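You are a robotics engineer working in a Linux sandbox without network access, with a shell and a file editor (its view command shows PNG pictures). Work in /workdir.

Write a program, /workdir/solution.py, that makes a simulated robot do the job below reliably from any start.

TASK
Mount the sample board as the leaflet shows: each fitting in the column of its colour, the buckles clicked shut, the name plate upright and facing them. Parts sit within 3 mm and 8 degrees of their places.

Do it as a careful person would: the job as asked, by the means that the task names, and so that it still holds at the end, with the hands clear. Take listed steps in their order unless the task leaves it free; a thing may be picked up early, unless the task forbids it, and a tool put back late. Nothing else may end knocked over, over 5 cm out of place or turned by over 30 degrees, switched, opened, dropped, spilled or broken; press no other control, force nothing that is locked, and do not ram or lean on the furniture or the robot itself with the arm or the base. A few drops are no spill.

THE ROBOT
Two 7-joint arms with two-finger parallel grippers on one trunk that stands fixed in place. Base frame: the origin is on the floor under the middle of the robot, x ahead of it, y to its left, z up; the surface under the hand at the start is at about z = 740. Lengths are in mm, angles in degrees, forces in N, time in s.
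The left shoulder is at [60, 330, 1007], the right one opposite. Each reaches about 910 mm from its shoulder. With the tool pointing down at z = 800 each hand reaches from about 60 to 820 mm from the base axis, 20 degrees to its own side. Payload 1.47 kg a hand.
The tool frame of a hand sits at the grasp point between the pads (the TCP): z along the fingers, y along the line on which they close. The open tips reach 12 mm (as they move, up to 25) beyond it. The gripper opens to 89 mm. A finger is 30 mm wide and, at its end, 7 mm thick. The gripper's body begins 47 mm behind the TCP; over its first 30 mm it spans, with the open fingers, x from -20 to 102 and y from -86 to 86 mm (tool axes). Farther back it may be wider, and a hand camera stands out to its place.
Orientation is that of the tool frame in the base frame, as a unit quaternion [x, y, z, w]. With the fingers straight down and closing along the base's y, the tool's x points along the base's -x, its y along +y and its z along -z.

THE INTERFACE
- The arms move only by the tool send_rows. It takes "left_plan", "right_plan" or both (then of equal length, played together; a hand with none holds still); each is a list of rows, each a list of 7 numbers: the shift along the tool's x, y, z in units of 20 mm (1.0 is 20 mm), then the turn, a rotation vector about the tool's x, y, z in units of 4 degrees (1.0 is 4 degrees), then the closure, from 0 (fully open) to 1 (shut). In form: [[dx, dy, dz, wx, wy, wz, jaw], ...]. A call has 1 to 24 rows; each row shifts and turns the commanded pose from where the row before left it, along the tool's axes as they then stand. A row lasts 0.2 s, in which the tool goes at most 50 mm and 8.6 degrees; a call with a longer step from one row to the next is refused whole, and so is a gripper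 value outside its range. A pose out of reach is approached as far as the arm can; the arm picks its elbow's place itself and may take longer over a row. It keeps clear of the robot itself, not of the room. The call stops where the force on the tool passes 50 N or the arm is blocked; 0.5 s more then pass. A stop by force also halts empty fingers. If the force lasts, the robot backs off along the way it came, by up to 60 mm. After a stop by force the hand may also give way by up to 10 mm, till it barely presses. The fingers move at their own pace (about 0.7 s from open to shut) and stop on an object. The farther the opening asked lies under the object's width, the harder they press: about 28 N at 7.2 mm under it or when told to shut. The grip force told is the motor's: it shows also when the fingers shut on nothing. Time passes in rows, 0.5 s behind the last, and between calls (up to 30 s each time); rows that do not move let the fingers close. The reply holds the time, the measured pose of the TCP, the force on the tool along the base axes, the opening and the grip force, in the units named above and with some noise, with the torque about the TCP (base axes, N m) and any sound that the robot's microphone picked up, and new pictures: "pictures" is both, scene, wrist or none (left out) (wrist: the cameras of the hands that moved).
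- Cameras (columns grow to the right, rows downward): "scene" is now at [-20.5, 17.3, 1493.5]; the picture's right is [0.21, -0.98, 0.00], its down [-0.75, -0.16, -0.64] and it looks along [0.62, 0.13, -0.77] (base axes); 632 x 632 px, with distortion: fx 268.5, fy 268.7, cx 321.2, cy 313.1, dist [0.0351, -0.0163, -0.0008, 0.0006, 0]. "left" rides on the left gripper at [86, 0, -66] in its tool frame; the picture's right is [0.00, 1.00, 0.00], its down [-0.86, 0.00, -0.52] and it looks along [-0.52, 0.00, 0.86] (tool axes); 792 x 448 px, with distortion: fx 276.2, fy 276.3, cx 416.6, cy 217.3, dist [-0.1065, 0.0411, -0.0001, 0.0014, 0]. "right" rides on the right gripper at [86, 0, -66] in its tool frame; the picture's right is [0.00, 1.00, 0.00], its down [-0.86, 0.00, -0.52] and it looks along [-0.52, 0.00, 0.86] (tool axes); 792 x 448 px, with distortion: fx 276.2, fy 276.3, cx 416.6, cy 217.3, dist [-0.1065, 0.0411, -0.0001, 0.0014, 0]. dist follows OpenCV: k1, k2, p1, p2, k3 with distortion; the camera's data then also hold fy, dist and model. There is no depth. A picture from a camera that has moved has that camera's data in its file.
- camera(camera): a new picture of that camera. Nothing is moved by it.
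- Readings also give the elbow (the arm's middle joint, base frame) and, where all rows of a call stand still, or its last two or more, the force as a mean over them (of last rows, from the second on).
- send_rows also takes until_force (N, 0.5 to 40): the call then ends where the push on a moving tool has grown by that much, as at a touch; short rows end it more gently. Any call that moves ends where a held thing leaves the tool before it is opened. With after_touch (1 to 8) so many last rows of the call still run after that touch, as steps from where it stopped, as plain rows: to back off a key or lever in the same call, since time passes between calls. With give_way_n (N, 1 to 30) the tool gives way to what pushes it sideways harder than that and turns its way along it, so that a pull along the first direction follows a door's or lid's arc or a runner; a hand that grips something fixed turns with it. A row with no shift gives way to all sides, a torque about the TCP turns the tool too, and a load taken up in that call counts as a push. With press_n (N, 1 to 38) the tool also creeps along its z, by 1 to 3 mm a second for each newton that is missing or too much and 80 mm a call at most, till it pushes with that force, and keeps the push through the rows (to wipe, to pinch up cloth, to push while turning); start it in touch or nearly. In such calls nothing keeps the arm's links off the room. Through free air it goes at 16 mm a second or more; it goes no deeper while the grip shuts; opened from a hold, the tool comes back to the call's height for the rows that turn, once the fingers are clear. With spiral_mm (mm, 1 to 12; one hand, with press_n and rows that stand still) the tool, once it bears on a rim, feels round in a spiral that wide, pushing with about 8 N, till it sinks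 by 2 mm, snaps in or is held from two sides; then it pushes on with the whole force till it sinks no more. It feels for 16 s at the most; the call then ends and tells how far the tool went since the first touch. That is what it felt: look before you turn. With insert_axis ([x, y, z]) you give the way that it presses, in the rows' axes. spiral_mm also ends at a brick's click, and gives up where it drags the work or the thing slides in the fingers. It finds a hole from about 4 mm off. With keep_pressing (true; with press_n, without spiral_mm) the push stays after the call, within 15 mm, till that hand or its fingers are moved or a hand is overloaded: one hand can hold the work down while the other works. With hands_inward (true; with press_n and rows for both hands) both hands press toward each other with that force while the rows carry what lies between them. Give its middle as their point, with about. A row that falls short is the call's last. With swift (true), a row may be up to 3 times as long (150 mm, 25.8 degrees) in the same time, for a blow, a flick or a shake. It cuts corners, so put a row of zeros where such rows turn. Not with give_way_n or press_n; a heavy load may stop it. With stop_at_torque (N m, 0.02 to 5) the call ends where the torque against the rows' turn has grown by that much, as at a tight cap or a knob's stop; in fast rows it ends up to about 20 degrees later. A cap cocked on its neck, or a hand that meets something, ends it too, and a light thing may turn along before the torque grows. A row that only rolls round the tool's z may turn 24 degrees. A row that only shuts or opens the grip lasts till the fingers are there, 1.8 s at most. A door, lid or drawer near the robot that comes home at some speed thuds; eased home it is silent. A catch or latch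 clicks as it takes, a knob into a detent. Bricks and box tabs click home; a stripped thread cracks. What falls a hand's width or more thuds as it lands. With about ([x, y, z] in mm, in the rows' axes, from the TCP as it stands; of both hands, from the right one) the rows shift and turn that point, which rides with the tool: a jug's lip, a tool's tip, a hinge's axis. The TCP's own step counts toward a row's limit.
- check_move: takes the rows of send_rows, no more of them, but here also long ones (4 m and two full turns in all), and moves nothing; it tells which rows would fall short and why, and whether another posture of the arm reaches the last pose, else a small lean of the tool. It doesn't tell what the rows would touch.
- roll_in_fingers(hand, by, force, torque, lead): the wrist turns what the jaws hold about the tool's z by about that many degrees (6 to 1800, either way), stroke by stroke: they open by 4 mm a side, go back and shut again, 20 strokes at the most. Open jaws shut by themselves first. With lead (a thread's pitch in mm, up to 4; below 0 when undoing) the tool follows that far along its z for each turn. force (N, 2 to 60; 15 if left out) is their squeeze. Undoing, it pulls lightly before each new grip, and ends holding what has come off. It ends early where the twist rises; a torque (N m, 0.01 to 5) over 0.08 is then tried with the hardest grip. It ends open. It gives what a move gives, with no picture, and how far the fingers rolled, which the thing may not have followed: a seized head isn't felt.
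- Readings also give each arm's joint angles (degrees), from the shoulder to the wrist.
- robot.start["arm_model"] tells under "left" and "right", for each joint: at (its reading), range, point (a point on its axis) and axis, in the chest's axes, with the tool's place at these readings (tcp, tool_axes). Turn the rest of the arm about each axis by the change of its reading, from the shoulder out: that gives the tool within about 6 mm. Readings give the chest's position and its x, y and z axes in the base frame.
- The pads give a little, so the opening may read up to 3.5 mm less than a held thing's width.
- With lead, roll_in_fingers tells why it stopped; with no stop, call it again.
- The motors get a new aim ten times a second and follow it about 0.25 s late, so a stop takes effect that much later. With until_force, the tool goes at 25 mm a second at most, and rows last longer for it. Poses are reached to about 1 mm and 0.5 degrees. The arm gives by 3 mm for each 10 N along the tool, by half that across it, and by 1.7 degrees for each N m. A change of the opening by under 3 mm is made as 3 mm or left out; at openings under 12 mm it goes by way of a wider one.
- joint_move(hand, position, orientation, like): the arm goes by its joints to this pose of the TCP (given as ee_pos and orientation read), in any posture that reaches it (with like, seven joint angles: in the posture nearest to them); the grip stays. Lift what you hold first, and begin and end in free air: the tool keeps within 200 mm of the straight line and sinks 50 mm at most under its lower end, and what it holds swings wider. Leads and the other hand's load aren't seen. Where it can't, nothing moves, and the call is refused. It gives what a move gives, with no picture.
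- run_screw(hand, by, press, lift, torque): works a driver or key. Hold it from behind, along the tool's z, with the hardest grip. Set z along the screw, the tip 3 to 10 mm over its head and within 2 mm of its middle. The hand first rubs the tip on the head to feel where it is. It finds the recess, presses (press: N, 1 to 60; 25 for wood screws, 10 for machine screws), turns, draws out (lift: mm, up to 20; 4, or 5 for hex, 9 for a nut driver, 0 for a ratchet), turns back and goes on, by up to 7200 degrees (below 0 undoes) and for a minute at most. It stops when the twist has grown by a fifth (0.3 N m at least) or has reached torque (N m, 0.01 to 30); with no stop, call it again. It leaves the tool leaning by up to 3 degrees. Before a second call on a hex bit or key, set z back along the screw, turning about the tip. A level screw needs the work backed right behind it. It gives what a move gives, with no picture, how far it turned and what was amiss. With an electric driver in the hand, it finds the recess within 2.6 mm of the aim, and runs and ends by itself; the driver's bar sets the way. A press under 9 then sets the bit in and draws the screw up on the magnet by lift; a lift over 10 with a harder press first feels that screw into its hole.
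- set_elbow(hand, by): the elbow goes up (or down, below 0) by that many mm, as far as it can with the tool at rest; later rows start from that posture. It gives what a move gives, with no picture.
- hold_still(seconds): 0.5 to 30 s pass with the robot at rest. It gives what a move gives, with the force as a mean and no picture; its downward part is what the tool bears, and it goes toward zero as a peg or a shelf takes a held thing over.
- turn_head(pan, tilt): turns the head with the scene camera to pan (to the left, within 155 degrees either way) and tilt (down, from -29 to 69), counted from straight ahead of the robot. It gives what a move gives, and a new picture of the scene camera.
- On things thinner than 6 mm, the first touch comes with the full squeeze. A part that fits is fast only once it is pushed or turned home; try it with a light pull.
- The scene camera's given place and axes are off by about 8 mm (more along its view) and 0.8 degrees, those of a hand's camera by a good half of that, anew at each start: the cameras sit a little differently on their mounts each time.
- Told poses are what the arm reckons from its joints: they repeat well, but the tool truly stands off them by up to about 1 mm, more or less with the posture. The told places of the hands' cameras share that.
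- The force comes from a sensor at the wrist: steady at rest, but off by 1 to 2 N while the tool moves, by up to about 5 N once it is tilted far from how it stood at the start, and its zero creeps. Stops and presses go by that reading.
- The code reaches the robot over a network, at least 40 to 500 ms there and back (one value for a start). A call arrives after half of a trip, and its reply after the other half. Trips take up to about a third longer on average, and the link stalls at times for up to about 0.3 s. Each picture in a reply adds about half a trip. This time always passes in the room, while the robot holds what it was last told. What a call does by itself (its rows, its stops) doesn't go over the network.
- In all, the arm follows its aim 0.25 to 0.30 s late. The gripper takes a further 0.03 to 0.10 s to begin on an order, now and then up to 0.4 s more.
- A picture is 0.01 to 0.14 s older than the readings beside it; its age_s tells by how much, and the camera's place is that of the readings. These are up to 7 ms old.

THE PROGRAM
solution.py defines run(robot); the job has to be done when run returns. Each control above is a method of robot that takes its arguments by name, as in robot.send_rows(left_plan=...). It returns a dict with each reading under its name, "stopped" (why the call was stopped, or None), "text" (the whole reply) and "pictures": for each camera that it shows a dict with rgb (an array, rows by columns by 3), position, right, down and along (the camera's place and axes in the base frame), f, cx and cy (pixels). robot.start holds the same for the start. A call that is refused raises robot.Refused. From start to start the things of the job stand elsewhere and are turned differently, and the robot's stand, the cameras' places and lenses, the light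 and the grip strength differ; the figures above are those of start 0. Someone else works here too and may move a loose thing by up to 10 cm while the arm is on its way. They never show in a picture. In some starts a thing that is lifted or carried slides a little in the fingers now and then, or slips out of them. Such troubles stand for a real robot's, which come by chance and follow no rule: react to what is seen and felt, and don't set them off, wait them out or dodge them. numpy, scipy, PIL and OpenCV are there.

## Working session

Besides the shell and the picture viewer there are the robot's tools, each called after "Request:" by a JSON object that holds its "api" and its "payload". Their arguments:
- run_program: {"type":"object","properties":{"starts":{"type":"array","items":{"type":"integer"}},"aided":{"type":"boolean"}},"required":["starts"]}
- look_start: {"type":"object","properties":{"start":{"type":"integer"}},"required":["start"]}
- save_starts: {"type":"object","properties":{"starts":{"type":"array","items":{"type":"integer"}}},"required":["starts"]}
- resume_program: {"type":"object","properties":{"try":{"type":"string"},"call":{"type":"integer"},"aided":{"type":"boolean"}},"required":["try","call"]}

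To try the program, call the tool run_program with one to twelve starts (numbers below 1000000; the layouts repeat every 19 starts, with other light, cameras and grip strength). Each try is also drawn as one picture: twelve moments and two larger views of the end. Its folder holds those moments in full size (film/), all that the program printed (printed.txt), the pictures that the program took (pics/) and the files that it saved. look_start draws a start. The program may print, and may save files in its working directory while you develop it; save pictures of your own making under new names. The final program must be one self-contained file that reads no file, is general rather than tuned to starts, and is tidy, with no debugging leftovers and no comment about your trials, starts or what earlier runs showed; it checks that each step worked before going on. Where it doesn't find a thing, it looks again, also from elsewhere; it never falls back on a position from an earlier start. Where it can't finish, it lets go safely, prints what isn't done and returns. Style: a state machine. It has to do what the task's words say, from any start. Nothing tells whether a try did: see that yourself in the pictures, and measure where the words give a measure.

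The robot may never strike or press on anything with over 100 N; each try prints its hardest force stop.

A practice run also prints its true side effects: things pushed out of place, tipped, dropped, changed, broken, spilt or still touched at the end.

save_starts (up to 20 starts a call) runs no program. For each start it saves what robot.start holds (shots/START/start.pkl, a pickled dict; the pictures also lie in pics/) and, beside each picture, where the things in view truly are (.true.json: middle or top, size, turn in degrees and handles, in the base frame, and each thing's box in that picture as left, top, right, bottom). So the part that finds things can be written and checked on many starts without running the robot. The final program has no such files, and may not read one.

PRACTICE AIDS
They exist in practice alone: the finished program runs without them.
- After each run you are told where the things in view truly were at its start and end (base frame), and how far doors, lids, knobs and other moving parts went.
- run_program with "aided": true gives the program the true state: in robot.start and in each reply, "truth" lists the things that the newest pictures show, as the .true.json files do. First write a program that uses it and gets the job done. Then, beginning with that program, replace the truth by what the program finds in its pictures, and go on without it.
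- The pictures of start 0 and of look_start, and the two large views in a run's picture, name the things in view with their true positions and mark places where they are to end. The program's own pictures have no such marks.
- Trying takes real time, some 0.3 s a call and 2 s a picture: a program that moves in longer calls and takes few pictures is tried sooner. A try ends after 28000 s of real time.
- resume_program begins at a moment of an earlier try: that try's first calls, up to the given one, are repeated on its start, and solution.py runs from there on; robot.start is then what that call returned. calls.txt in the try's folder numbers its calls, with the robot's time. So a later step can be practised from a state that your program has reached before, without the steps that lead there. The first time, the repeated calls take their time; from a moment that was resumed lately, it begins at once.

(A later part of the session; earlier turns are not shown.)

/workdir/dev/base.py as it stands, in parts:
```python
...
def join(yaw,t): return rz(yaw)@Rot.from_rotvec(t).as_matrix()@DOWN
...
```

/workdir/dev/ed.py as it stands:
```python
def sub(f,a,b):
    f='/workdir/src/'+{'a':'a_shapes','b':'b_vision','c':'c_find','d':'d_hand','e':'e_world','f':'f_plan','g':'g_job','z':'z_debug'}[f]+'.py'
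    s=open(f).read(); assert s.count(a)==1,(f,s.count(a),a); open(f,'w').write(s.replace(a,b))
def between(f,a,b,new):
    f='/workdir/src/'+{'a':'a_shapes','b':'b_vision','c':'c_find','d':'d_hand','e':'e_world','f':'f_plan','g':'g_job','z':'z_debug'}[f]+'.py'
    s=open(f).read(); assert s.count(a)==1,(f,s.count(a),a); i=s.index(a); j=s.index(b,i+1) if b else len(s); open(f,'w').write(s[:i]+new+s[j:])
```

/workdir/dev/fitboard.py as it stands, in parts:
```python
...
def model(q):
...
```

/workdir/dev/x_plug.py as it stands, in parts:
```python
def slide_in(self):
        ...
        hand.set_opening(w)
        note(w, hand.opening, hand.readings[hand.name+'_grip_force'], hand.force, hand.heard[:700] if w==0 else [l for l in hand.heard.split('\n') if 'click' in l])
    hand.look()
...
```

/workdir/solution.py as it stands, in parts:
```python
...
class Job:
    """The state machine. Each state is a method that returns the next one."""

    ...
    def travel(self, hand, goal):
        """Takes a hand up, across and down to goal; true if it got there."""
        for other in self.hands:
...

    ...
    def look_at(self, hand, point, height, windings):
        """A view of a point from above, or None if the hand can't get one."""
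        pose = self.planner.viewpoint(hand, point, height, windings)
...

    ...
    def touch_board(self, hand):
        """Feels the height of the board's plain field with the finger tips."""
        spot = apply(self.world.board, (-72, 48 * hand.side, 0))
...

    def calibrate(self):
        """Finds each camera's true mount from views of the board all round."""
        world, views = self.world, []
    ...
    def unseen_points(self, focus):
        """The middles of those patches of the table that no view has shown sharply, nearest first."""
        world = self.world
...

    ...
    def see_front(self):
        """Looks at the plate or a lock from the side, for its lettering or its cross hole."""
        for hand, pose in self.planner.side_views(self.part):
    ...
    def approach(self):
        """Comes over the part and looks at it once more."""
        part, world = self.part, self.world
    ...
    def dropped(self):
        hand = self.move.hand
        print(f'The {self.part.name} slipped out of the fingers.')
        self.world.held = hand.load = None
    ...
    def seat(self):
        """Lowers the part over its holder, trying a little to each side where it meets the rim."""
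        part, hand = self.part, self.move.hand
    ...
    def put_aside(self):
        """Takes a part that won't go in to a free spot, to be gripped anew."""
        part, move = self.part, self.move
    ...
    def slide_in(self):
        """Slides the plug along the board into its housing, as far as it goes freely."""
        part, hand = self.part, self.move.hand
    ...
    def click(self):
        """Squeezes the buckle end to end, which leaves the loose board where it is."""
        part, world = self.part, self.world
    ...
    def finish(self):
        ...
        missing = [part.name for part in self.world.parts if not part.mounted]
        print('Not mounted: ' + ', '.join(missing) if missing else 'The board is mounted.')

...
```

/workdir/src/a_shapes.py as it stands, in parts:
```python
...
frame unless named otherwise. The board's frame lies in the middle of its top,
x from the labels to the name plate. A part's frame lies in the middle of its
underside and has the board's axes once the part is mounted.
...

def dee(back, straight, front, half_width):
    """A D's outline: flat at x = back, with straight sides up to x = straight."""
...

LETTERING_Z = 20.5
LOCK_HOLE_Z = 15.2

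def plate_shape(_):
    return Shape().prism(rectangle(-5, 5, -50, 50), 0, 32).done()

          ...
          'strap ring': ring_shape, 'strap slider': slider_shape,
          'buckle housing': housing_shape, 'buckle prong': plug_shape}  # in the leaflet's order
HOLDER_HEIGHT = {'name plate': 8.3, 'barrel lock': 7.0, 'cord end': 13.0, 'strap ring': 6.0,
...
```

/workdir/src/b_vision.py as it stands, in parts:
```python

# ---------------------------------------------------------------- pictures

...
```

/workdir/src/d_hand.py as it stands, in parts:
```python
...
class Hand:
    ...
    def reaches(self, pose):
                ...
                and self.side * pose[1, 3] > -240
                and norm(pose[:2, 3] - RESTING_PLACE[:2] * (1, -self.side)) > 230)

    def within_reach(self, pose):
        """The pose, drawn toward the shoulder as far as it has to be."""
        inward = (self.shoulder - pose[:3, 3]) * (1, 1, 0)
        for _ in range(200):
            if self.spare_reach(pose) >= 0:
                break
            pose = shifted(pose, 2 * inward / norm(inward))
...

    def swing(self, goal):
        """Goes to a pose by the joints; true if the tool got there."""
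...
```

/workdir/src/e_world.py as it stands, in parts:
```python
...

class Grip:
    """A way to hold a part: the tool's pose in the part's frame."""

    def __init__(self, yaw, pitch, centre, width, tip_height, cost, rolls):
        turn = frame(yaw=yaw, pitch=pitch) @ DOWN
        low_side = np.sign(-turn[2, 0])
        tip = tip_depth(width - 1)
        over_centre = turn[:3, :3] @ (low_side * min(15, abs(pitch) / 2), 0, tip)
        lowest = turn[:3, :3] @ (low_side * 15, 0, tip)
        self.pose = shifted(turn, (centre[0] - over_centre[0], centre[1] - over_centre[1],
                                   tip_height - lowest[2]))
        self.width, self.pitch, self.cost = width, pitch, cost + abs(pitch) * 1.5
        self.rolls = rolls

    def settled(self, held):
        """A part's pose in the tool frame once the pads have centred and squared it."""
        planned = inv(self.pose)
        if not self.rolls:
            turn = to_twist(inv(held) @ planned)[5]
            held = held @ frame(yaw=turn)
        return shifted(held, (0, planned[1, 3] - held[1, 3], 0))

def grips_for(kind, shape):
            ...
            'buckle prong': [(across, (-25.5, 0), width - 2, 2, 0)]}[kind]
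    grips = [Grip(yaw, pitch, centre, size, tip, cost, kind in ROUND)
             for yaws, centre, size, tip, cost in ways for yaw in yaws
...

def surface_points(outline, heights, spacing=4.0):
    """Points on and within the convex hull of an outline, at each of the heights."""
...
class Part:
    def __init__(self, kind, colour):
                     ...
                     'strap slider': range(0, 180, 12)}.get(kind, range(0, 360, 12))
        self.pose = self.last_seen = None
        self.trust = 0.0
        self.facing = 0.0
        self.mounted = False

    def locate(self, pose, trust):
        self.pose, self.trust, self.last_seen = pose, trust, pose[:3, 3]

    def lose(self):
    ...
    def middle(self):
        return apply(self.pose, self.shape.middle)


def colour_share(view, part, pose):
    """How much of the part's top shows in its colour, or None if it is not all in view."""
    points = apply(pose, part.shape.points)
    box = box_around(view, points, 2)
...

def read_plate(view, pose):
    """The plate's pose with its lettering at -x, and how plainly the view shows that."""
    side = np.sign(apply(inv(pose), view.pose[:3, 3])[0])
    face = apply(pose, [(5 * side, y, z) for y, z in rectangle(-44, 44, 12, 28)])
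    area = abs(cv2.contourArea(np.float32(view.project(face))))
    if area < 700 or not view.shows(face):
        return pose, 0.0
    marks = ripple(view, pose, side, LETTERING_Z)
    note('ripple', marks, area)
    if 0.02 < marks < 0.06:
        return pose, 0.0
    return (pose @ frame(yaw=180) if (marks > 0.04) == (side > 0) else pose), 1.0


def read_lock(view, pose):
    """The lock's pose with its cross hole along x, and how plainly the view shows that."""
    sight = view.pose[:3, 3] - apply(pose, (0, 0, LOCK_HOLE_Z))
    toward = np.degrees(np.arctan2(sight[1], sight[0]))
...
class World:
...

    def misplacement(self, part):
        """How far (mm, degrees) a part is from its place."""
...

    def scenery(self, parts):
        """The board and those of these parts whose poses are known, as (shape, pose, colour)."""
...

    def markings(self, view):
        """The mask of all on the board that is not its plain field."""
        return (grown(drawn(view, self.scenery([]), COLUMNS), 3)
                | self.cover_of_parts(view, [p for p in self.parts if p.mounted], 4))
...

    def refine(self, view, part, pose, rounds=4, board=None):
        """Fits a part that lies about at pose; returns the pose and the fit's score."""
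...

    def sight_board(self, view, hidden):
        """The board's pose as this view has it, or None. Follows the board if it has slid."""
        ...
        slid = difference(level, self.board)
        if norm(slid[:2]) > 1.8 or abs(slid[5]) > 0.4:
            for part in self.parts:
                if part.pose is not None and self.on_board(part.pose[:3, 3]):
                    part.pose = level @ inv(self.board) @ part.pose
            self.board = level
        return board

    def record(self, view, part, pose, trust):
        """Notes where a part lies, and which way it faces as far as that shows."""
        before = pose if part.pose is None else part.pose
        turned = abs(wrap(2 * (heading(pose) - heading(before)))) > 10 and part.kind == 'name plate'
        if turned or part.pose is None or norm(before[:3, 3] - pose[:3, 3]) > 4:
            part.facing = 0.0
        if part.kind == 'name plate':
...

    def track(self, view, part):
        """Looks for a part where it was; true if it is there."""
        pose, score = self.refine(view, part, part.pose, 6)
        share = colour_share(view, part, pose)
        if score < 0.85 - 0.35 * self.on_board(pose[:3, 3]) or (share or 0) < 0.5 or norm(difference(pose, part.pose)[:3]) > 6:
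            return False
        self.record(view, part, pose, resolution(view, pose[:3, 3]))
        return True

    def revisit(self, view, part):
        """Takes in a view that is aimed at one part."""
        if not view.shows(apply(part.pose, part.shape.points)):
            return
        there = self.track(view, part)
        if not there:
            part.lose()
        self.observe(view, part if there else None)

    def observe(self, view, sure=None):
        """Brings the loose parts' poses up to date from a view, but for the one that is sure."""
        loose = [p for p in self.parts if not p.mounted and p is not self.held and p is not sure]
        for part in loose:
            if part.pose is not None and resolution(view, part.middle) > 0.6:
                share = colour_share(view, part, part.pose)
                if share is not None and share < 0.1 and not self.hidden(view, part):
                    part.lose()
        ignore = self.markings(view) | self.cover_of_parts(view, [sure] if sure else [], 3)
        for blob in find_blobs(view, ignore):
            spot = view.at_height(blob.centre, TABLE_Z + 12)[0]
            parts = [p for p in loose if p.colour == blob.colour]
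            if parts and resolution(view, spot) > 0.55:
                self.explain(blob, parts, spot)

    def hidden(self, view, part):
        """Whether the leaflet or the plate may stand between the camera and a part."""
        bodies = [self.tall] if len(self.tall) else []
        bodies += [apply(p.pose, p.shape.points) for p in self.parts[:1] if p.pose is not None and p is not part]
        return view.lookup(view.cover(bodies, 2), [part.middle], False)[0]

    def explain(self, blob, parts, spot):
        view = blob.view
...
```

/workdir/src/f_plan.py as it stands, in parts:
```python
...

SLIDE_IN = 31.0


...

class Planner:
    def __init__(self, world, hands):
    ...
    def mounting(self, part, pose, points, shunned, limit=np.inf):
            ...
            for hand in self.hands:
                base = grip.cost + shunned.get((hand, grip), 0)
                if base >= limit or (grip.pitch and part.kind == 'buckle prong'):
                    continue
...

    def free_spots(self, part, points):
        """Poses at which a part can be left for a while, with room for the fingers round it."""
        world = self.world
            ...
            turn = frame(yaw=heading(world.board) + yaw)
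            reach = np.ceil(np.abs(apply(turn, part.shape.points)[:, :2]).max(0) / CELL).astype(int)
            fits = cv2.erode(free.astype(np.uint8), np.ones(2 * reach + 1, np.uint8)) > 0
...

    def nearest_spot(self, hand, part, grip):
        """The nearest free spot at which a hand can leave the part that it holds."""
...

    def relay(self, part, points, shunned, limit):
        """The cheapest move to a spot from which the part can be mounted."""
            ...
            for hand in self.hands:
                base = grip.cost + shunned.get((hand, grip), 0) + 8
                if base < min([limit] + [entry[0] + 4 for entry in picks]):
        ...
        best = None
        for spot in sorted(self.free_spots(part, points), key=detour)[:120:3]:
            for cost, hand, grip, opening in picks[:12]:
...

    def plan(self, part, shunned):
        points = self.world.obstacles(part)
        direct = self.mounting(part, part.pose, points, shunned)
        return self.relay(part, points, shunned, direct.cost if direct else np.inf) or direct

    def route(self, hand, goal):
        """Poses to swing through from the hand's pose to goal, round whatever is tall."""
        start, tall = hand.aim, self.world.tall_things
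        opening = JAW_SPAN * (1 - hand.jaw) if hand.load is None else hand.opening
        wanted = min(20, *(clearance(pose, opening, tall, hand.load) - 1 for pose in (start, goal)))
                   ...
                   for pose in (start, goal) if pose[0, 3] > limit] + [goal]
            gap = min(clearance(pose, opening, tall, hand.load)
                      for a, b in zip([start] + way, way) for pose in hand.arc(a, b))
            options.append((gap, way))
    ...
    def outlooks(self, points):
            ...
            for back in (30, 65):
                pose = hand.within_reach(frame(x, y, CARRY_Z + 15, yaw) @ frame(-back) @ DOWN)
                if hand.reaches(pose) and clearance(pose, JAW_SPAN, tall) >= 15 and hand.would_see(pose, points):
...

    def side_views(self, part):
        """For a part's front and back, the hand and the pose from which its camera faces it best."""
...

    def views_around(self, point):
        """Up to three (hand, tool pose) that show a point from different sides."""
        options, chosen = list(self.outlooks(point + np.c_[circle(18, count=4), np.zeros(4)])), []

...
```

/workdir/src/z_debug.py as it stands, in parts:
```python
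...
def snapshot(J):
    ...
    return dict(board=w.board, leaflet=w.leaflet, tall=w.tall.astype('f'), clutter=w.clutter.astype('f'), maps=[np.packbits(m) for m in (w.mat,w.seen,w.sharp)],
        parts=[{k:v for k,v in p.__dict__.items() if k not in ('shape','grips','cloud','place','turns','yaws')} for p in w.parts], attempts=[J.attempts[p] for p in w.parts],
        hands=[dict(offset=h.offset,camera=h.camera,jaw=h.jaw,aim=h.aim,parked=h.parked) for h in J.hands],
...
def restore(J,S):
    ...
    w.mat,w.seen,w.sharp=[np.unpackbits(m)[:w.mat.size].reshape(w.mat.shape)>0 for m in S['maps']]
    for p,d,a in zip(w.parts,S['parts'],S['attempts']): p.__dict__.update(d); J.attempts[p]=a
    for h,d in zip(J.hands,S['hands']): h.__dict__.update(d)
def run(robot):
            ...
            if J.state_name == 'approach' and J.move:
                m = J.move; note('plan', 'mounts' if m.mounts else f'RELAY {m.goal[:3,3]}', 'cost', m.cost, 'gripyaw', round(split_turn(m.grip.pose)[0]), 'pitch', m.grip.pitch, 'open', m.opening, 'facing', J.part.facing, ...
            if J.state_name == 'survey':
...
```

View /workdir/v/a.png

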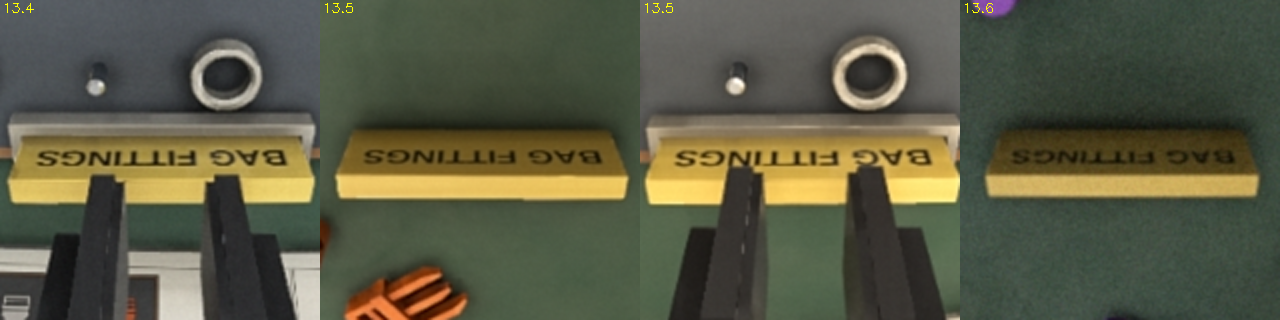

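```bash
cd /workdir && cat > /tmp/e.py <<'E'
exec(open('/workdir/dev/ed.py').read())
# ---------------- hand
sub('d',"""                and norm(pose[:2, 3] - RESTING_PLACE[:2] * (1, -self.side)) > 230)
""",'''                and norm(pose[:2, 3] - RESTING_PLACE[:2] * (1, -self.side)) > 230
                and (lean < 25 or self.joints_allow(pose)))

    def joints_allow(self, pose):
        joints, (low, high) = self.posture(pose), np.array(self.model['range']).T
        return (norm(difference(self.kinematics(joints)[0], pose)) < 1
                and np.all((joints > low + 8) & (joints < high - 8)))
''')
sub('d',"""    def swing(self, goal):""",'''    def legs(self, start, goal, depth=3):
        """Poses to swing through so that the tool doesn't sag on its way to goal."""
        arc, floor = self.arc(start, goal), min(start[2, 3], goal[2, 3])
        if not depth or min(pose[2, 3] for pose in arc) > floor - 10:
            return [goal]
        middle = arc[len(arc) // 2]
        middle = self.within_reach(raised(middle, floor + 8 - middle[2, 3]))
        return self.legs(start, middle, depth - 1) + self.legs(middle, goal, depth - 1)

    def swing(self, goal):''')
# ---------------- world
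between('e',"class Grip:","    def settled(self, held):",'''class Grip:
    """A way to hold a part: the tool's pose in the part's frame."""

    def __init__(self, yaw, pitch, centre, width, tip_height, cost, rolls, doubt=2.0):
        turn = frame(yaw=yaw, pitch=pitch) @ DOWN
        low_side = np.sign(-turn[2, 0])
        tip = tip_depth(width - 1)
        over_centre = turn[:3, :3] @ (low_side * min(15, abs(pitch) / 2), 0, tip)
        lowest = turn[:3, :3] @ (low_side * 15, 0, tip)
        self.pose = shifted(turn, (centre[0] - over_centre[0], centre[1] - over_centre[1],
                                   tip_height - lowest[2]))
        self.width, self.pitch, self.cost = width, pitch, cost
        self.rolls, self.doubt = rolls, doubt
        self.key = (round(yaw / 15) % 24, pitch)
        self.tips = np.array([(x, y * width / 2, tip) for x in (-15, 15) for y in (-1, 1)])

    def fits(self, opening):
        """Whether the fingers hold the part at this opening."""
        return -2.5 - self.doubt < opening - self.width < self.doubt

''')
sub('e',"Grip(yaw, pitch, centre, size, tip, cost, kind in ROUND)","Grip(yaw, pitch, centre, size, tip, cost + 1.5 * abs(pitch), kind in ROUND)")
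sub('e',"""def surface_points(""",'''def tumbles_for(kind):
    """The ways in which a part that has fallen may lie, roughly."""
    if kind in ROUND:
        return [frame(pitch=180), frame()] + [frame(yaw=yaw, pitch=pitch) for pitch in (45, 90, 135)
                                              for yaw in range(0, 360, 20)]
    yaws = range(0, 180, 10) if kind == 'name plate' else range(0, 360, 15)
    return [frame(yaw=yaw, pitch=pitch, roll=roll) for yaw in yaws
            for pitch, roll in ((0, 0), (90, 0), (-90, 0), (0, 90))]


def surface_points(''')
sub('e',"""        self.pose = self.last_seen = None
        self.trust = 0.0
        self.facing = 0.0
        self.mounted = False

    def locate(self, pose, trust):
        self.pose, self.trust, self.last_seen = pose, trust, pose[:3, 3]
""","""        self.pose = self.last_seen = None
        self.trust = self.facing = self.top = 0.0
        self.mounted = self.clicked = False

    def locate(self, pose, trust):
        self.pose, self.trust = pose, trust
        self.last_seen, self.top = self.middle, self.outline[:, 2].max()
""")
sub('e',"""        return apply(self.pose, self.shape.middle)
""","""        return apply(self.pose, self.shape.middle)

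    @property
    def outline(self):
        return apply(self.pose, self.shape.points)
""")
between('e',"def read_plate(view, pose):","def read_lock",'''def read_plate(view, pose):
    """The plate's pose with its lettering high up at -x, and whether the view shows enough for that."""
    side = np.sign(apply(inv(pose), view.pose[:3, 3])[0])
    face = apply(pose, [(5 * side, y, z) for y, z in rectangle(-44, 44, 8, 24)])
    area = abs(cv2.contourArea(np.float32(view.project(face))))
    if area < 700 or not view.shows(face):
        return pose, 0.0
    high, low = (ripple(view, pose, side, z) for z in (LETTERING_Z, PLATE_HEIGHT - LETTERING_Z))
    note('ripple', high, low, area)
    if 0.025 < max(high, low) < 0.06:
        return pose, 0.0
    if low > max(0.06, 2 * high):
        pose = pose @ frame(z=PLATE_HEIGHT, roll=180)
    return (pose @ frame(yaw=180) if (max(high, low) > 0.04) == (side > 0) else pose), 1.0


''')
sub('a',"LETTERING_Z = 20.5\n","PLATE_HEIGHT, LETTERING_Z = 32.0, 20.5\n")
sub('a',"rectangle(-5, 5, -50, 50), 0, 32)","rectangle(-5, 5, -50, 50), 0, PLATE_HEIGHT)")
between('e',"    def misplacement(self, part):","    def scenery",'''    def askew(self, part):
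        """Whether a part lies other than upright on the table or the board."""
        return part.pose[2, 2] < 0.99 or abs(part.pose[2, 3] - self.level(part.middle)) > 2.5

    def misplacement(self, part):
        """How far (mm, degrees) a part is from its place."""
        if part.pose is None or self.askew(part):
            return np.inf, np.inf
        miss = inv(self.target(part)) @ part.pose
        turn = min(abs(wrap(heading(miss) - turn)) for turn in part.turns)
        return norm(miss[:3, 3]), turn * (part.kind != 'cord end')

    def in_place(self, part, slack=1.0):
        shift, turn = self.misplacement(part)
        return shift < 2.5 * slack and turn < 5.5 * slack

    def carry_height(self, hanging=35.0):
        """How high the TCP has to be to pass over all parts, with so much hanging under it."""
        top = max(part.top for part in self.parts if part is not self.held)
        return max(CARRY_Z, max(top, TABLE_Z + BOARD_THICKNESS + PLATE_HEIGHT) + hanging + 15)

    def cover_of_parts(self, view, parts, grow):
        return view.cover([p.outline for p in parts if p.pose is not None], grow)

''')
between('e',"    def scenery(self, parts):","    def markings",'''    def scenery(self, without=None):
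        """The board and the parts whose poses are known, but for one, as (shape, pose, colour)."""
        known = [p for p in self.parts if p.pose is not None and p is not without]
        return ([(shape, self.board, colour) for shape, colour in BOARD_PIECES]
                + [(p.shape, p.pose, p.colour) for p in sorted(known, key=lambda p: p.middle[2])])

    def backdrop(self, part, pose):
        """The known things (shape, pose) round a part in this pose."""
        middle, reach = apply(pose, part.shape.middle), norm(part.shape.high - part.shape.middle) + 25

        def near(shape, at):
            local = apply(inv(at), middle)
            return norm(local - np.clip(local, shape.low, shape.high)) < reach

        return [(shape, at) for shape, at, _ in self.scenery(part) if near(shape, at)]

''')
sub('e',"drawn(view, self.scenery([]), COLUMNS)","drawn(view, self.scenery()[:len(BOARD_PIECES)], COLUMNS)")
between('e',"    def refine(self, view, part, pose","    def sight_board",'''    def refine(self, view, part, pose, rounds=4):
        """Fits an upright part that lies about at pose; returns the pose and the fit's score."""
        freedoms = ON_A_LEVEL[:2] if part.kind in ROUND else ON_A_LEVEL
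        sag = LOOKS_LOWER.get(part.kind, 0.6)
        pose, score = fit_shape([view], part.shape, raised(pose, -sag), freedoms,
                                self.backdrop(part, pose), rounds)
        return raised(pose, sag), score

''')
between('e',"    def track(self, view, part):","    def observe(",'''    def track(self, view, part):
        """Looks for a part where it was; true if it is there."""
        pose, score = self.refine(view, part, part.pose, 6)
        share = colour_share(view, part, pose)
        note('track', part.name, difference(pose, part.pose), score, share)
        if score < 0.85 - 0.35 * self.on_board(pose[:3, 3]) or (share or 0) < 0.5 \\
                or norm(difference(pose, part.pose)[:3]) > 6:
            return False
        self.record(view, part, pose, resolution(view, pose[:3, 3]))
        return True

    def revisit(self, view, part):
        """Takes in a view that is aimed at one part."""
        if view.shows(part.outline):
            if not self.track(view, part):
                part.lose()
            self.observe(view, None if part.pose is None else part)

    def strays(self, view, part):
        """The places at which a view shows a part's colour though nothing known is there."""
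        known = grown(drawn(view, self.scenery(part), [part.colour]), 3) | view.hand_mask(6)
        known |= view.cover([self.tall] * (self.leaflet is not None))
        mask = cv2.morphologyEx((view.classes[part.colour] & ~known).astype(np.uint8), cv2.MORPH_OPEN,
                                np.ones((3, 3), np.uint8)) > 0
        count, labels = cv2.connectedComponents(grown(mask, 4).astype(np.uint8))
        table, spots = self.table_top(), []
        for index in range(1, count):
            pixels = np.argwhere(mask & (labels == index))[:, ::-1]
            spot = view.at_height(pixels.mean(0), TABLE_Z + 8)[0]
            spot = view.at_height(pixels.mean(0), self.level(spot) + 8)[0]
            cell = np.clip(np.rint((spot - CELLS[0, 0])[:2] / CELL), 0, np.array(table.shape) - 1).astype(int)
            sharpness = resolution(view, spot)
            if table[tuple(cell)] and sharpness > 0.55 and 20 < len(pixels) / sharpness ** 2 < 6000:
                spots.append(spot)
        return spots

    def pin_down(self, views, part, spot):
        """The score and the pose of the part's best fit, in any posture, to what is near spot."""
        weights = [evidence(view, part.colour, self.scenery(part)) for view in views]
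        guesses = guess_poses(views, weights, part.shape, tumbles_for(part.kind), spot, self.level(spot))
        fits, tried = [], []
        for _, pose in guesses:
            points = apply(pose, part.shape.points)
            if len(fits) < 4 and all(norm(points[:, None] - other, axis=-1).min(1).mean() > 1 for other in tried):
                tried.append(points)
                pose, score = fit_shape(views, part.shape, pose, np.eye(6), self.backdrop(part, pose), 7)
                backing = support(views, weights, part.shape, pose)
                fits.append((score * (backing > 20), backing, pose))
        most = max(backing for _, backing, _ in fits)
        score, _, pose = max(fits, key=lambda fit: fit[0] + 0.1 * fit[1] / (abs(most) + 1))
        note('pinned', part.name, spot, score, most, pose)
        return score, pose

    def accept(self, views, part, pose):
        """Notes a pose that was fitted in any posture."""
        part.lose()
        if pose[2, 2] < 0 and part.kind not in ROUND:
            pose = pose @ frame(z=part.shape.high[2], roll=180)
        middle = apply(pose, part.shape.middle)
        level = self.level(middle)
        if pose[2, 2] > np.cos(np.radians(15 if part.kind in ROUND else 4)) and abs(pose[2, 3] - level) < 2.5:
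            pose = frame(*middle[:2], level, heading(pose)) @ frame(*-part.shape.middle[:2])
        part.locate(pose, 2.0)
        for view in views:
            if not self.askew(part):
                self.record(view, part, part.pose, 2.0)
            elif part.kind == 'name plate':
                part.locate(read_plate(view, part.pose)[0], 2.0)
        for view in views:
            self.observe(view, part)

''')
sub('e',"""        loose = [p for p in self.parts if not p.mounted and p is not self.held and p is not sure]
""","""        fixed = [p for p in self.parts if p.pose is not None and (p is sure or self.askew(p))]
        loose = [p for p in self.parts if not p.mounted and p is not self.held and p not in fixed]
""")
sub('e',"self.cover_of_parts(view, [sure] if sure else [], 3)","self.cover_of_parts(view, fixed, 3)")
sub('e',"bodies += [apply(p.pose, p.shape.points) for p in self.parts[:1]","bodies += [p.outline for p in self.parts[:1]")
sub('e',"""        if norm(slid[:2]) > 1.8 or abs(slid[5]) > 0.4:
            for part in self.parts:
                if part.pose is not None and self.on_board(part.pose[:3, 3]):
                    part.pose = level @ inv(self.board) @ part.pose
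            self.board = level
        return board
""","""        if norm(slid[:2]) > 1.8 or abs(slid[5]) > 0.4:
            for part in self.parts:
                if part.pose is not None and self.on_board(part.middle):
                    part.locate(level @ inv(self.board) @ part.pose, part.trust)
            self.board = level
        return board

    def line_up(self, view):
        \"\"\"Moves a view's camera so that the board shows in it where it is known to be.\"\"\"
        board = self.sight_board(view, False)
        if board is not None:
            view.pose = self.board @ inv(board) @ view.pose
""")
# ---------------- planner
sub('f',"shunned.get((hand, grip), 0)\n                if base >= limit","shunned.get((hand, grip.key), 0)\n                if base >= limit")
sub('f',"shunned.get((hand, grip), 0) + 8","shunned.get((hand, grip.key), 0) + 8")
sub('f',"""    def free_spots(self, part, points):
        \"\"\"Poses at which a part can be left for a while, with room for the fingers round it.\"\"\"""","""    def free_spots(self, footprint, points):
        \"\"\"Poses at which a thing can be left for a while, with room for the fingers round it.\"\"\"""")
sub('f',"np.abs(apply(turn, part.shape.points)[:, :2])","np.abs(apply(turn, footprint)[:, :2])")
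sub('f',"sorted(self.free_spots(part, points), key=detour)","sorted(self.free_spots(part.shape.points, points), key=detour)")
between('f',"    def nearest_spot(self","    def relay(",'''    def landing(self, hand, part, grip, stance, origin, margin):
        """The free pose nearest to the tool's pose origin in which a hand can leave a part.
        stance: how the part is to lie there."""
        points = self.world.obstacles(part)
        footprint = apply(stance, part.shape.points)

        def way(goal):
            tool = goal @ grip.pose
            return norm(tool[:2, 3] - origin[:2, 3]) + abs(hand.winding(tool) - hand.winding(origin)) / 3

        spots = self.free_spots(footprint + margin * np.sign(footprint), points)
        for goal in sorted((spot @ stance for spot in spots), key=way)[:600:2]:
            cost = self.put(hand, part, goal, grip, points, False)
            if cost is not None and cost < 1:
                return goal
        return None

    def righting(self, part, shunned):
        """The cheapest move that takes a part to a free spot and turns it nearer to upright."""
        points, ways = self.world.obstacles(part), []
        for grip, stance in sorted(righting_grips(part, self.world.level(part.middle)), key=lambda way: way[0].cost):
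            for hand in self.hands:
                base = grip.cost + shunned.get((hand, grip.key), 0) + 2 * hand.parked
                picked = len(ways) < 24 and self.pick(hand, part, part.pose, grip, points)
                if picked:
                    ways.append((base + picked[0], hand, grip, picked[1], stance))
        for cost, hand, grip, opening, stance in sorted(ways, key=lambda way: way[0]):
            goal = self.landing(hand, part, grip, stance, part.pose @ grip.pose, 12)
            if goal is not None:
                return Move(hand, grip, opening, goal, False, cost)
        return None

''')
sub('f',"""class Planner:""",'''def closing_lines(part):
    """The level directions along which the fingers can close on a part as it lies."""
    axes, size = part.pose[:3, :3].T, part.shape.high - part.shape.low
    if part.kind not in ROUND:
        lines = [axis for axis, length in zip(axes, size) if abs(axis[2]) < 0.6 and length < 70]
    elif abs(axes[2, 2]) > 0.95:
        lines = [frame(yaw=yaw)[:3, 0] for yaw in range(0, 180, 30)]
    else:
        lines = [np.cross(axes[2], UP)]
    return [(line * (1, 1, 0) / norm(line[:2]), abs(line[2])) for line in lines]


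def turns_from_upright(part, pose):
    """How many quarter turns about a closing line it takes to stand a part up."""
    if part.kind == 'name plate':
        return 1 - pose[2, 2] + abs(pose[2, 0])
    return 1 - (pose[2, 2] if part.kind in ROUND else abs(pose[2, 2]))


def righting_grips(part, level):
    """The grips on a part in any posture, each with the stance in which it can be set down."""
    size, axis = part.shape.high - part.shape.low, part.pose[:3, 2]
    stout = apply(part.pose, part.shape.middle + (STOUT_X.get(part.kind, 0), 0, 0))
    for line, slope in closing_lines(part):
        width = np.ptp(part.outline @ line)
        upright = np.degrees(np.arctan2(np.cross(axis, UP) @ line, axis[2]))
        for angle in {0, 90, -90, round(np.clip(upright, -90, 90))}:
            turn = from_twist(np.r_[0, 0, 0, line * angle])
            higher = 0.12 * (np.abs(turn[2, :3] @ part.pose[:3, :3]) @ size) * turn[2, :3] * (abs(angle) > 45)
            centre = stout + higher
            centre += line * (np.sort(part.outline @ line)[[0, -1]].mean() - centre @ line)
            for side, pitch, depth in itertools.product((90, -90), (0, 15, -15, 35, -35, 55, -55), (7, 3.5, 1)):
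                tips = max(centre[2] - slope * width / 2 - depth, level + 1.2)
                grip = Grip(np.degrees(np.arctan2(line[1], line[0])) + side, pitch, centre, width, tips,
                            0.0, True, 5.0)
                turned, tool = turn @ part.pose, turn @ grip.pose
                bottom = apply(turned, part.shape.points)[:, 2].min()
                floor = min(bottom, apply(tool, grip.tips)[:, 2].min() - 0.5)
                if min(apply(grip.pose, BODY_CORNERS)[:, 2].min() - level,
                       apply(tool, BODY_CORNERS)[:, 2].min() - floor) > 8:
                    grip.cost = (25 * turns_from_upright(part, turned) + 0.4 * (bottom - floor) + 10 * slope
                                 + (abs(pitch) + norm(split_turn(tool)[1])) / 20 + (7 - depth) / 2)
                    grip.pose = inv(part.pose) @ grip.pose
                    x, y, _ = apply(turned, part.shape.middle)
                    yield grip, frame(yaw=-split_turn(tool)[0]) @ shifted(turned, (-x, -y, -floor))


class Planner:''')
sub('f',"SLIDE_IN = 31.0\n","UP = np.array([0.0, 0.0, 1.0])\nSLIDE_IN = 31.0\nSTOUT_X = {'buckle prong': -13.0, 'strap ring': -3.0}  # where a part is widest\n")
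between('f',"    def plan(self, part, shunned):","    def route(",'''    def plan(self, part, shunned):
        if self.world.askew(part):
            return self.righting(part, shunned)
        points = self.world.obstacles(part)
        direct = self.mounting(part, part.pose, points, shunned)
        return (self.relay(part, points, shunned, direct.cost if direct else np.inf) or direct
                or self.righting(part, shunned))

''')
sub('f',"""            gap = min(clearance(pose, opening, tall, hand.load)
""","""            way = [pose for a, b in zip([start] + way, way) for pose in hand.legs(a, b)]
            gap = min(clearance(pose, opening, tall, hand.load)
""")
sub('f',"frame(x, y, CARRY_Z + 15, yaw)","frame(x, y, self.world.carry_height() + 15, yaw)")
between('f',"    def side_views(self, part):","    def views_around",'''    def side_views(self, part, sides):
        """For a part's front (-1) or back (1), the hand and the pose from which it is seen best."""
        best = {}
        for hand, pose, eye in self.outlooks(part.outline):
            sight = apply(inv(part.pose), eye)
            side = np.sign(sight[0])
            worth = abs(sight[0]) / norm(sight[:2]) / norm(sight) * (1 - 0.1 * hand.parked)
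            if side in sides and worth > best.get(side, (0,))[0]:
                best[side] = (worth, hand, pose)
        return [option[1:] for option in sorted(best.values(), key=lambda option: -option[0])]

''')
E
python /tmp/e.py && cat > src/g_job.py <<'E'


# ---------------------------------------------------------------- the job

PECKS = [(0, 0), (1.1, 0), (-1.1, 0), (0, 1.1), (0, -1.1),
         (1.1, 1.1), (-1.1, 1.1), (-1.1, -1.1), (1.1, -1.1), (2.3, 0), (-2.3, 0)]
BUCKLE_LENGTH, BUCKLE_MIDDLE = 71.0, 8.5  # closed, and in the plug's frame
MOST_ATTEMPTS, MOST_VAIN_SEARCHES, MOST_INSPECTIONS, MOST_FAULTS = 24, 3, 3, 5


class Job:
    """The state machine. Each state is a method that returns the next one."""

    def __init__(self, robot):
        self.robot = robot
        readings = dict(robot.start)
        self.hands = [Hand(robot, name, readings) for name in ('left', 'right')]
        self.world = World()
        self.planner = Planner(self.world, self.hands)
        self.first_views = [hand.view_of(hand.first_picture) for hand in self.hands]
        self.part = self.move = self.held = self.sighted = None
        self.attempts = self.vain_searches = self.inspections = 0
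        self.shunned = {}

    def run(self):
        state, faults = self.clear_arms, 0
        while state and faults <= MOST_FAULTS:
            try:
                state = state()
            except (self.robot.Refused, ArithmeticError, ValueError, cv2.error) as error:
                print(f'The step {state.__name__} failed: {error}')
                faults += 1
                state = self.regroup if self.part and faults < MOST_FAULTS else self.finish
        missing = [part.name for part in self.world.parts if not part.mounted]
        print('Not mounted: ' + ', '.join(missing) if missing else 'The board is mounted.')

    # -- shared steps

    def travel(self, hand, goal):
        """Takes a hand to goal with the other one out of the way; true if it got there."""
        for other in self.hands:
            if other is not hand:
                self.park(other)
        return self.cross(hand, goal)

    def cross(self, hand, goal):
        """Takes a hand up, across and down to goal; true if it got there."""
        height = self.world.carry_height()
        if hand.load is not None:
            height = self.world.carry_height(max(-(hand.load @ pose[2, :3]).min() for pose in (hand.aim, goal)))
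        if not self.rise(hand, height):
            return False
        over = hand.within_reach(raised(goal, max(0, height - goal[2, 3])))
        if not all(hand.swing(pose) for pose in self.planner.route(hand, over)):
            return False
        return norm(difference(goal, over)) < 0.5 or hand.go(goal)

    def rise(self, hand, height):
        way = height - hand.aim[2, 3]
        return way < 1 or hand.go(raised(hand.aim, min(way, 25)), hand.within_reach(raised(hand.aim, way)))

    def park(self, hand):
        if not hand.parked:
            hand.parked = self.cross(hand, hand.resting_pose())

    def nearest_hand(self, point):
        return min(self.hands, key=lambda hand: norm((hand.shoulder - point)[:2]) + 60 * hand.parked)

    def look_at(self, hand, point, height, windings):
        """A view of a point from above, or None if the hand can't get one."""
        pose = self.planner.viewpoint(hand, point, height, windings)
        return None if pose is None else self.look_from(hand, pose)

    def look_from(self, hand, pose):
        """A view from a pose with the fingers wide open, or None if the hand can't get there."""
        if not self.travel(hand, pose):
            return None
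        if hand.jaw > 0:
            hand.set_opening(JAW_SPAN)
        return hand.look()

    def holding(self):
        return self.move.grip.fits(self.move.hand.opening)

    def let_go(self, pose):
        """Opens the fingers a little and lifts them off the part, which stays at pose."""
        hand = self.move.hand
        hand.set_opening(self.move.grip.width + 7 + 2 * (self.part.kind == 'buckle prong'))
        self.world.held = hand.load = None
        self.part.locate(pose, 1.0)
        hand.go(raised(hand.aim, 25))

    # -- setting up

    def clear_arms(self):
        for hand in sorted(self.hands, key=lambda hand: -hand.side * hand.aim[1, 3]):
            hand.parked = hand.swing(hand.resting_pose())
        return self.find_board

    def find_board(self):
        top = TABLE_Z + BOARD_THICKNESS
        scene = self.robot.start['pictures']['scene']
        views = self.first_views + [View(scene, told_pose(scene))]
        for pan in (0, 25, -25, None):
            found = [spot_board(view, top, (520, 0), 330, range(-45, 46, 5)) for view in views]
            board, score = max(found, key=lambda entry: entry[1])
            if score > 0.55:
                self.world.board = board
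                return self.calibrate
            if pan is not None:
                scene = self.robot.turn_head(pan=pan, tilt=55)['pictures']['scene']
                views = [View(scene, told_pose(scene))]
        print('The board was not found.')
        return self.finish

    def touch_board(self, hand):
        """Feels the height of the board's plain field with the finger tips."""
        spot = apply(self.world.board, (-72, 48 * hand.side, 0))
        self.travel(hand, hand.downward((*spot[:2], CARRY_Z), 30))
        hand.set_opening(22)
        if hand.feel((0, 0, -110), 4, 5):
            hand.go(raised(hand.aim, 5))
            if hand.feel((0, 0, -10), 3, 1):
                hand.correct((0, 0, spot[2] + tip_depth(hand.opening) - hand.tool[2, 3]))

    def calibrate(self):
        """Finds each camera's true mount from views of the board all round."""
        world, views = self.world, []
        for hand, first in zip(self.hands, self.first_views):
            self.touch_board(hand)
            own, sightings = [], []
            for winding, x, y, height in ((15, -30, 40, 900), (95, -40, -40, 930), (175, -20, 0, 880),
                                          (255, -40, 50, 930), (335, 10, -40, 890)):
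                view = self.look_at(hand, apply(world.board, (x, y, 0)), height, [winding])
                if view is None:
                    continue
                yaws = heading(world.board) + np.arange(-4, 5, 2)
                rough, _ = spot_board(view, world.board[2, 3], world.board[:2, 3], 40, yaws, 0.7)
                board, share = fit_board(view, rough, view.hand_mask(25), (14, 10, 7, 4, 2.5, 1.5), (15, 1.0))
                own.append(view)
                if share > 0.5:
                    sightings.append((view.tool, inv(view.pose) @ board))
            if len(sightings) < 3:
                return self.finish
            hand.camera, board = solve_camera(sightings, hand.camera, world.board)
            if hand is self.hands[0]:
                world.board = board
            shift = world.board[:3, 3] - board[:3, 3]
            hand.correct(shift)
            first.tool = raised(first.tool, hand.offset[2])
            for view in own + [first]:
                view.tool = shifted(view.tool, shift)
                view.pose = view.tool @ hand.camera
                world.map_table(view)
                views.append(view)
            world.find_leaflet()
            world.find_clutter()
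        for view in views:
            world.observe(view)
        return self.survey

    def unseen_points(self, focus):
        """The middles of those patches of the table that no view has shown sharply, nearest first."""
        world = self.world
        wanted = world.table_top() & ~world.sharp
        wanted &= np.min([norm(CELLS - hand.shoulder * (1, 1, 0) - (0, 0, TABLE_Z), axis=-1)
                          for hand in self.hands], 0) < 860
        if world.leaflet is not None:
            local = apply(inv(world.leaflet), CELLS)
            wanted &= (local[..., 0] < 0) | (np.abs(local[..., 1]) > LEAFLET_HALF_WIDTH + 20)
        share = cv2.blur(wanted.astype(np.float32), (21, 21))
        points = CELLS[::8, ::8][share[::8, ::8] > 0.45]
        return points[np.argsort(norm(points - focus, axis=1))]

    def sweep(self, focus, windings, side=0):
        """Gives views of the table, outward from focus, till all of it or of one side is seen."""
        for _ in range(30):
            points = self.unseen_points(focus)
            if not np.any(side * points[:, 1] >= 0):
                break
            view = self.look_at(self.nearest_hand(points[0]), points[0], 950, windings)
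            self.world.sharp |= norm(CELLS - points[0], axis=-1) < 90
            if view is not None:
                self.world.map_table(view)
                yield view

    def survey(self):
        for hand in self.hands[::-1]:
            for view in self.sweep(np.array([500, 900 * hand.side, TABLE_Z]), (15, 335, 60), hand.side):
                self.world.observe(view)
                self.world.find_clutter()
        self.world.find_leaflet()
        self.world.find_clutter()
        return self.choose

    # -- finding one part

    def choose(self):
        """Takes up the leaflet's next part and decides what it needs."""
        world = self.world
        part = next((part for part in world.parts if not part.mounted), None)
        if part is None:
            return self.inspect
        if part is not self.part:
            self.part, self.shunned = part, {}
            self.attempts = self.vain_searches = 0
            for other in world.parts:
                other.trust *= 0.8
        self.attempts += 1
        if self.attempts > MOST_ATTEMPTS or self.vain_searches >= MOST_VAIN_SEARCHES:
            return self.finish
        if part.pose is None:
            return self.search
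        if not (part.front_known or world.askew(part)):
            return self.find_front
        if part.kind == 'buckle prong' and world.in_place(part, 2.0) and not part.clicked:
            return self.click
        part.mounted = world.in_place(part)
        return self.choose if part.mounted else self.approach

    def find_front(self):
        """Looks at the plate or a lock from the side, for its lettering or its cross hole."""
        part = self.part
        for hand, pose in self.planner.side_views(part, (-1, 1)):
            view = None if part.pose is None or part.front_known else self.look_from(hand, pose)
            if view is not None:
                self.world.revisit(view, part)
        if part.pose is None or part.front_known or self.attempts < 3:
            return self.choose
        return self.approach

    def examine(self, point):
        """Looks at a place from several sides for the part in any posture; true if it is there."""
        part, world = self.part, self.world
        views = [self.look_from(hand, pose) for hand, pose in self.planner.views_around(point)]
        views = [view for view in views if view is not None]
        spots, tried = [spot for view in views for spot in world.strays(view, part)], []
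        for spot in sorted(spots, key=lambda spot: norm(spot - point)):
            near = [view for view in views if resolution(view, spot) > 0.85 and view.shows(around(spot))]
            if len(near) >= min(2, len(views)) and all(norm(spot - other) > 20 for other in tried):
                tried.append(spot)
                score, pose = world.pin_down(near, part, spot)
                if score > 0.8 - 0.15 * self.vain_searches:
                    world.accept(near, part, pose)
                    return True
        return False

    def search(self):
        """Looks for the part where it was last, then all over the table."""
        part, world = self.part, self.world
        if part.last_seen is not None and self.examine(part.last_seen):
            return self.choose
        focus, tried = world.board[:3, 3] if part.last_seen is None else part.last_seen, []
        world.sharp[:] = False
        for view in self.sweep(focus, (15 + 130 * self.vain_searches, 15)):
            for spot in sorted(world.strays(view, part), key=lambda spot: norm(spot - focus)):
                if all(norm(spot - other) > 30 for other in tried):
                    tried.append(spot)
                    if self.examine(spot):
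                        return self.choose
        self.vain_searches += 1
        return self.choose

    # -- moving one part

    def approach(self):
        """Comes over the part and looks at it once more."""
        part, world = self.part, self.world
        for _ in range(4):
            move = self.move = self.planner.plan(part, self.shunned)
            if move is None:
                self.attempts += 3
                part.lose()
                return self.choose
            hand = move.hand
            tool = part.pose @ move.grip.pose
            if not self.travel(hand, hand.within_reach(raised(tool, max(0, world.carry_height() - tool[2, 3])))):
                return self.shun()
            if world.askew(part):
                return self.grasp
            hand.set_opening(max(move.opening, 60))
            world.revisit(hand.look(), part)
            if part.pose is None:
                return self.choose
            miss = difference(part.pose @ move.grip.pose, tool)
            picked = self.planner.pick(hand, part, part.pose, move.grip, world.obstacles(part))
            if picked and norm(miss[:3]) < 8 and abs(miss[5]) < 12:
                move.opening = picked[1]
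                return self.grasp
        return self.choose

    def shun(self):
        """Makes the grip that failed dearer. A tumbled part may have rolled."""
        key = (self.move.hand, self.move.grip.key)
        self.shunned[key] = self.shunned.get(key, 0) + 6
        if self.world.askew(self.part):
            self.part.lose()
        return self.choose

    def grasp(self):
        part, move, hand = self.part, self.move, self.move.hand
        tool = part.pose @ move.grip.pose
        above = hand.within_reach(raised(tool, max(25, part.top - tool[2, 3] + 38)))
        hand.jaw = 1 - move.opening / JAW_SPAN
        if not hand.go(above):
            return self.shun()
        if hand.feel(tool[:3, 3] - hand.aim[:3, 3], 5, 3) and hand.tool[2, 3] > tool[2, 3] + 1.5:
            hand.go(above)
            return self.shun()
        hand.set_opening(0)
        if not self.holding():
            hand.set_opening(move.opening)
            hand.go(above)
            return self.shun()
        self.held = move.grip.settled(inv(hand.tool) @ part.pose)
        note('grasped', hand.opening, move.grip.width, difference(hand.tool @ self.held, part.pose), difference(hand.tool, tool), hand.force)
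        hand.load = apply(self.held, part.shape.points)
        x, y, _ = apply(inv(self.world.target(part)), part.pose[:3, 3])
        if part.kind == 'buckle prong' and -SLIDE_IN < x < 3 and abs(y) < 4 and not self.world.askew(part):
            hand.feel(self.world.board[:3, 0] * (-SLIDE_IN - x), 6, 2)
        self.world.held, part.pose = part, None
        return self.carry

    def dropped(self):
        hand = self.move.hand
        print(f'The {self.part.name} slipped out of the fingers.')
        self.world.held = hand.load = None
        self.part.lose()
        self.part.last_seen = np.array([*hand.tool[:2, 3], self.world.level(hand.tool[:3, 3]) + 8])
        return self.choose

    def carry(self):
        """Brings the part just over its goal, and looks whether the board is still there."""
        part, move, hand, world = self.part, self.move, self.move.hand, self.world
        goal = move.goal @ frame(-SLIDE_IN * (move.mounts and part.kind == 'buckle prong'))
        tool = raised(goal, HOLDER_HEIGHT[part.kind] * move.mounts + 6) @ inv(self.held)
        over = hand.within_reach(raised(tool, 20))
        arrived = self.travel(hand, over) or (self.holding() and self.travel(hand, over))
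        if arrived and self.holding():
            hand.feel(tool[:3, 3] - hand.aim[:3, 3], 5, 4)
        if not self.holding():
            return self.dropped
        if not arrived:
            return self.put_aside if move.mounts else self.regroup
        if not move.mounts:
            return self.set_down
        view, before = hand.look(), world.board
        self.sighted = world.sight_board(view, view.cover([apply(hand.tool, hand.load)], 6))
        if self.sighted is None:
            self.sighted = world.board
        move.goal = world.board @ inv(before) @ move.goal
        if norm(difference(world.board, before)) > 5:
            return self.carry
        return self.slide_in if part.kind == 'buckle prong' else self.seat

    def set_down(self):
        """Leaves the part on a free spot."""
        part, move, hand = self.part, self.move, self.move.hand
        hand.feel((0, 0, -14), 3, 1.2)
        pose = hand.tool @ self.held
        self.let_go(raised(pose, move.goal[2, 3] - pose[2, 3]))
        if move.grip in part.grips:
            part.locate(frame(*part.pose[:3, 3], heading(part.pose)), 1.0)
        else:
            part.lose()
        return self.choose

    def put_aside(self):
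        """Takes a part that won't go in to a free spot, to be gripped anew."""
        move = self.move
        move.goal = self.planner.landing(move.hand, self.part, move.grip, np.eye(4), move.hand.aim, 0)
        move.mounts = False
        return self.regroup if move.goal is None else self.carry

    def regroup(self):
        """Leaves what is held on whatever is under it, and starts over with that part."""
        if self.world.held:
            hand = self.move.hand
            hand.aim = hand.tool
            hand.feel((0, 0, TABLE_Z - hand.tool[2, 3]), 4, 3)
            self.let_go(hand.tool @ self.held)
        self.part.lose()
        return self.choose

    # -- mounting one part

    def seat(self):
        """Lowers the part over its holder, trying a little to each side where it meets the rim."""
        part, move, hand = self.part, self.move, self.move.hand
        rim = HOLDER_HEIGHT[part.kind]
        for aside in PECKS:
            tool = self.sighted @ inv(self.world.board) @ move.goal @ inv(self.held) @ frame(*aside)
            hand.go(raised(tool, rim + 3.5))
            hand.feel((0, 0, -rim - 5.5), 3, 1.2)
            note('seated', aside, difference(hand.tool, tool), hand.force, hand.opening)
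            if not self.holding():
                return self.dropped
            if hand.tool[2, 3] - tool[2, 3] < min(rim - 2.2, 5):
                self.let_go(move.goal)
                return self.verify
            hand.go(raised(tool, rim + 3.5))
        return self.put_aside

    def slide_in(self):
        """Slides the plug along the board into its housing, as far as it goes freely."""
        part, hand = self.part, self.move.hand
        forward = self.sighted[:3, 0]
        for aside in (0, 1.5, -1.5):
            home = self.sighted @ part.place @ frame(0, aside) @ inv(self.held)
            start = shifted(home, -SLIDE_IN * forward)
            hand.go(raised(start, 4))
            hand.feel((0, 0, -6), 2.5, 1.2)
            note('down', difference(hand.tool, start), hand.force)
            hand.go(raised(start, hand.tool[2, 3] - start[2, 3] + 0.7))
            hand.feel(forward * (SLIDE_IN - 2), 3, 2)
            short = (home[:3, 3] - hand.tool[:3, 3]) @ forward
            note('slid', aside, short, difference(hand.tool, home), hand.force)
            if not self.holding():
                return self.dropped
            if short < 5:
                self.let_go(self.world.target(part) @ frame(-short))
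                return self.click
            hand.feel(forward * (short - SLIDE_IN), 4, 2)
        return self.put_aside

    def click(self):
        """Squeezes the buckle end to end, which leaves the loose board where it is."""
        part, world = self.part, self.world
        tools = [world.target(part) @ frame(BUCKLE_MIDDLE, 0, 2 + tip_depth(BUCKLE_LENGTH), yaw) @ DOWN
                 for yaw in (90, 270)]
        hand, tool = min(itertools.product(self.hands, tools),
                         key=lambda way: 2000 * (not way[0].reaches(way[1])) + 400 * way[0].parked
                         + abs(way[0].winding(way[1]) - way[0].winding(way[0].aim)))
        self.move.hand = hand
        if self.travel(hand, raised(tool, 25)):
            hand.set_opening(BUCKLE_LENGTH + 12)
            if not hand.feel((0, 0, -25), 4, 3) or hand.tool[2, 3] < tool[2, 3] + 2:
                for _ in range(3):
                    hand.heard = ''
                    hand.set_opening(0)
                    part.clicked = 'snap' in hand.heard or -2.5 < hand.opening - BUCKLE_LENGTH < 0.45
                    note('squeezed', hand.opening, hand.readings[hand.name + '_grip_force'], hand.heard)
                    hand.set_opening(BUCKLE_LENGTH + 10)
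                    if part.clicked:
                        break
            hand.go(raised(hand.aim, 25))
        if not part.clicked:
            part.lose()
            return self.choose
        part.locate(world.target(part), 1.0)
        return self.verify

    def confirm(self, view, part, slack):
        """Takes a part as mounted if the view shows it in its place, else as lost."""
        world = self.world
        if part.clicked:
            part.mounted = True
            part = world.housing_of(part)
        if view.shows(part.outline):
            if not (world.track(view, part) and world.in_place(part, slack)):
                part.lose()
            note('confirm', part.name, world.misplacement(part), part.facing)
            part.mounted = part.pose is not None

    def verify(self):
        """Looks whether the part sits in its place; at the plate also from its front."""
        part, hand, world = self.part, self.move.hand, self.world
        hand.go(hand.within_reach(raised(hand.aim, 20)))
        view = hand.look()
        if part.kind == 'name plate':
            for hand, pose in self.planner.side_views(part, (-1,)):
                view = self.look_from(hand, pose) or view
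        world.line_up(view)
        self.confirm(view, part, 1.0)
        if not part.mounted:
            part.lose()
        return self.choose

    def inspect(self):
        """Looks over the whole board once more."""
        world = self.world
        self.inspections += 1
        if self.inspections > MOST_INSPECTIONS:
            return self.finish
        for side in (-1, 1):
            point = apply(world.board, (-10, 50 * side, 0))
            view = self.look_at(self.nearest_hand(point), point, 890, (175, 95, 255, 15))
            if view is not None:
                world.line_up(view)
                for part in world.parts:
                    if part.mounted and not part.clicked and side * part.place[1, 3] >= 0:
                        self.confirm(view, part, 1.3)
        return self.finish if all(part.mounted for part in world.parts) else self.choose

    def finish(self):
        """Lets go of what is held and takes both hands away."""
        if self.world.held:
            self.regroup()
        for hand in self.hands:
            self.park(hand)


def run(robot):
    Job(robot).run()
E
cat > /tmp/e.py <<'E'
exec(open('/workdir/dev/ed.py').read())
sub('e',"""    def askew(self, part):""","""    def housing_of(self, plug):
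        return next(p for p in self.parts if (p.kind, p.colour) == ('buckle housing', plug.colour))

    def askew(self, part):""")
sub('f',"list(self.outlooks(point + np.c_[circle(18, count=4), np.zeros(4)]))","list(self.outlooks(around(point)))")
sub('a',"""def dee(""",'''def around(point, radius=18.0):
    """Four points round a point, on its level."""
    return point + np.c_[circle(radius, count=4), np.zeros(4)]


def dee(''')
sub('z',", attempts=[J.attempts[p] for p in w.parts]","")
sub('z',"for p,d,a in zip(w.parts,S['parts'],S['attempts']): p.__dict__.update(d); J.attempts[p]=a","""for p,d in zip(w.parts,S['parts']):
        p.__dict__.update(d)
        if p.pose is not None: p.locate(p.pose,p.trust)""")
sub('z',"round(split_turn(m.grip.pose)[0]), 'pitch'","m.grip.key[0]*15, 'pitch'")
E
python /tmp/e.py && python build.py
```

```text
2438 lines
```

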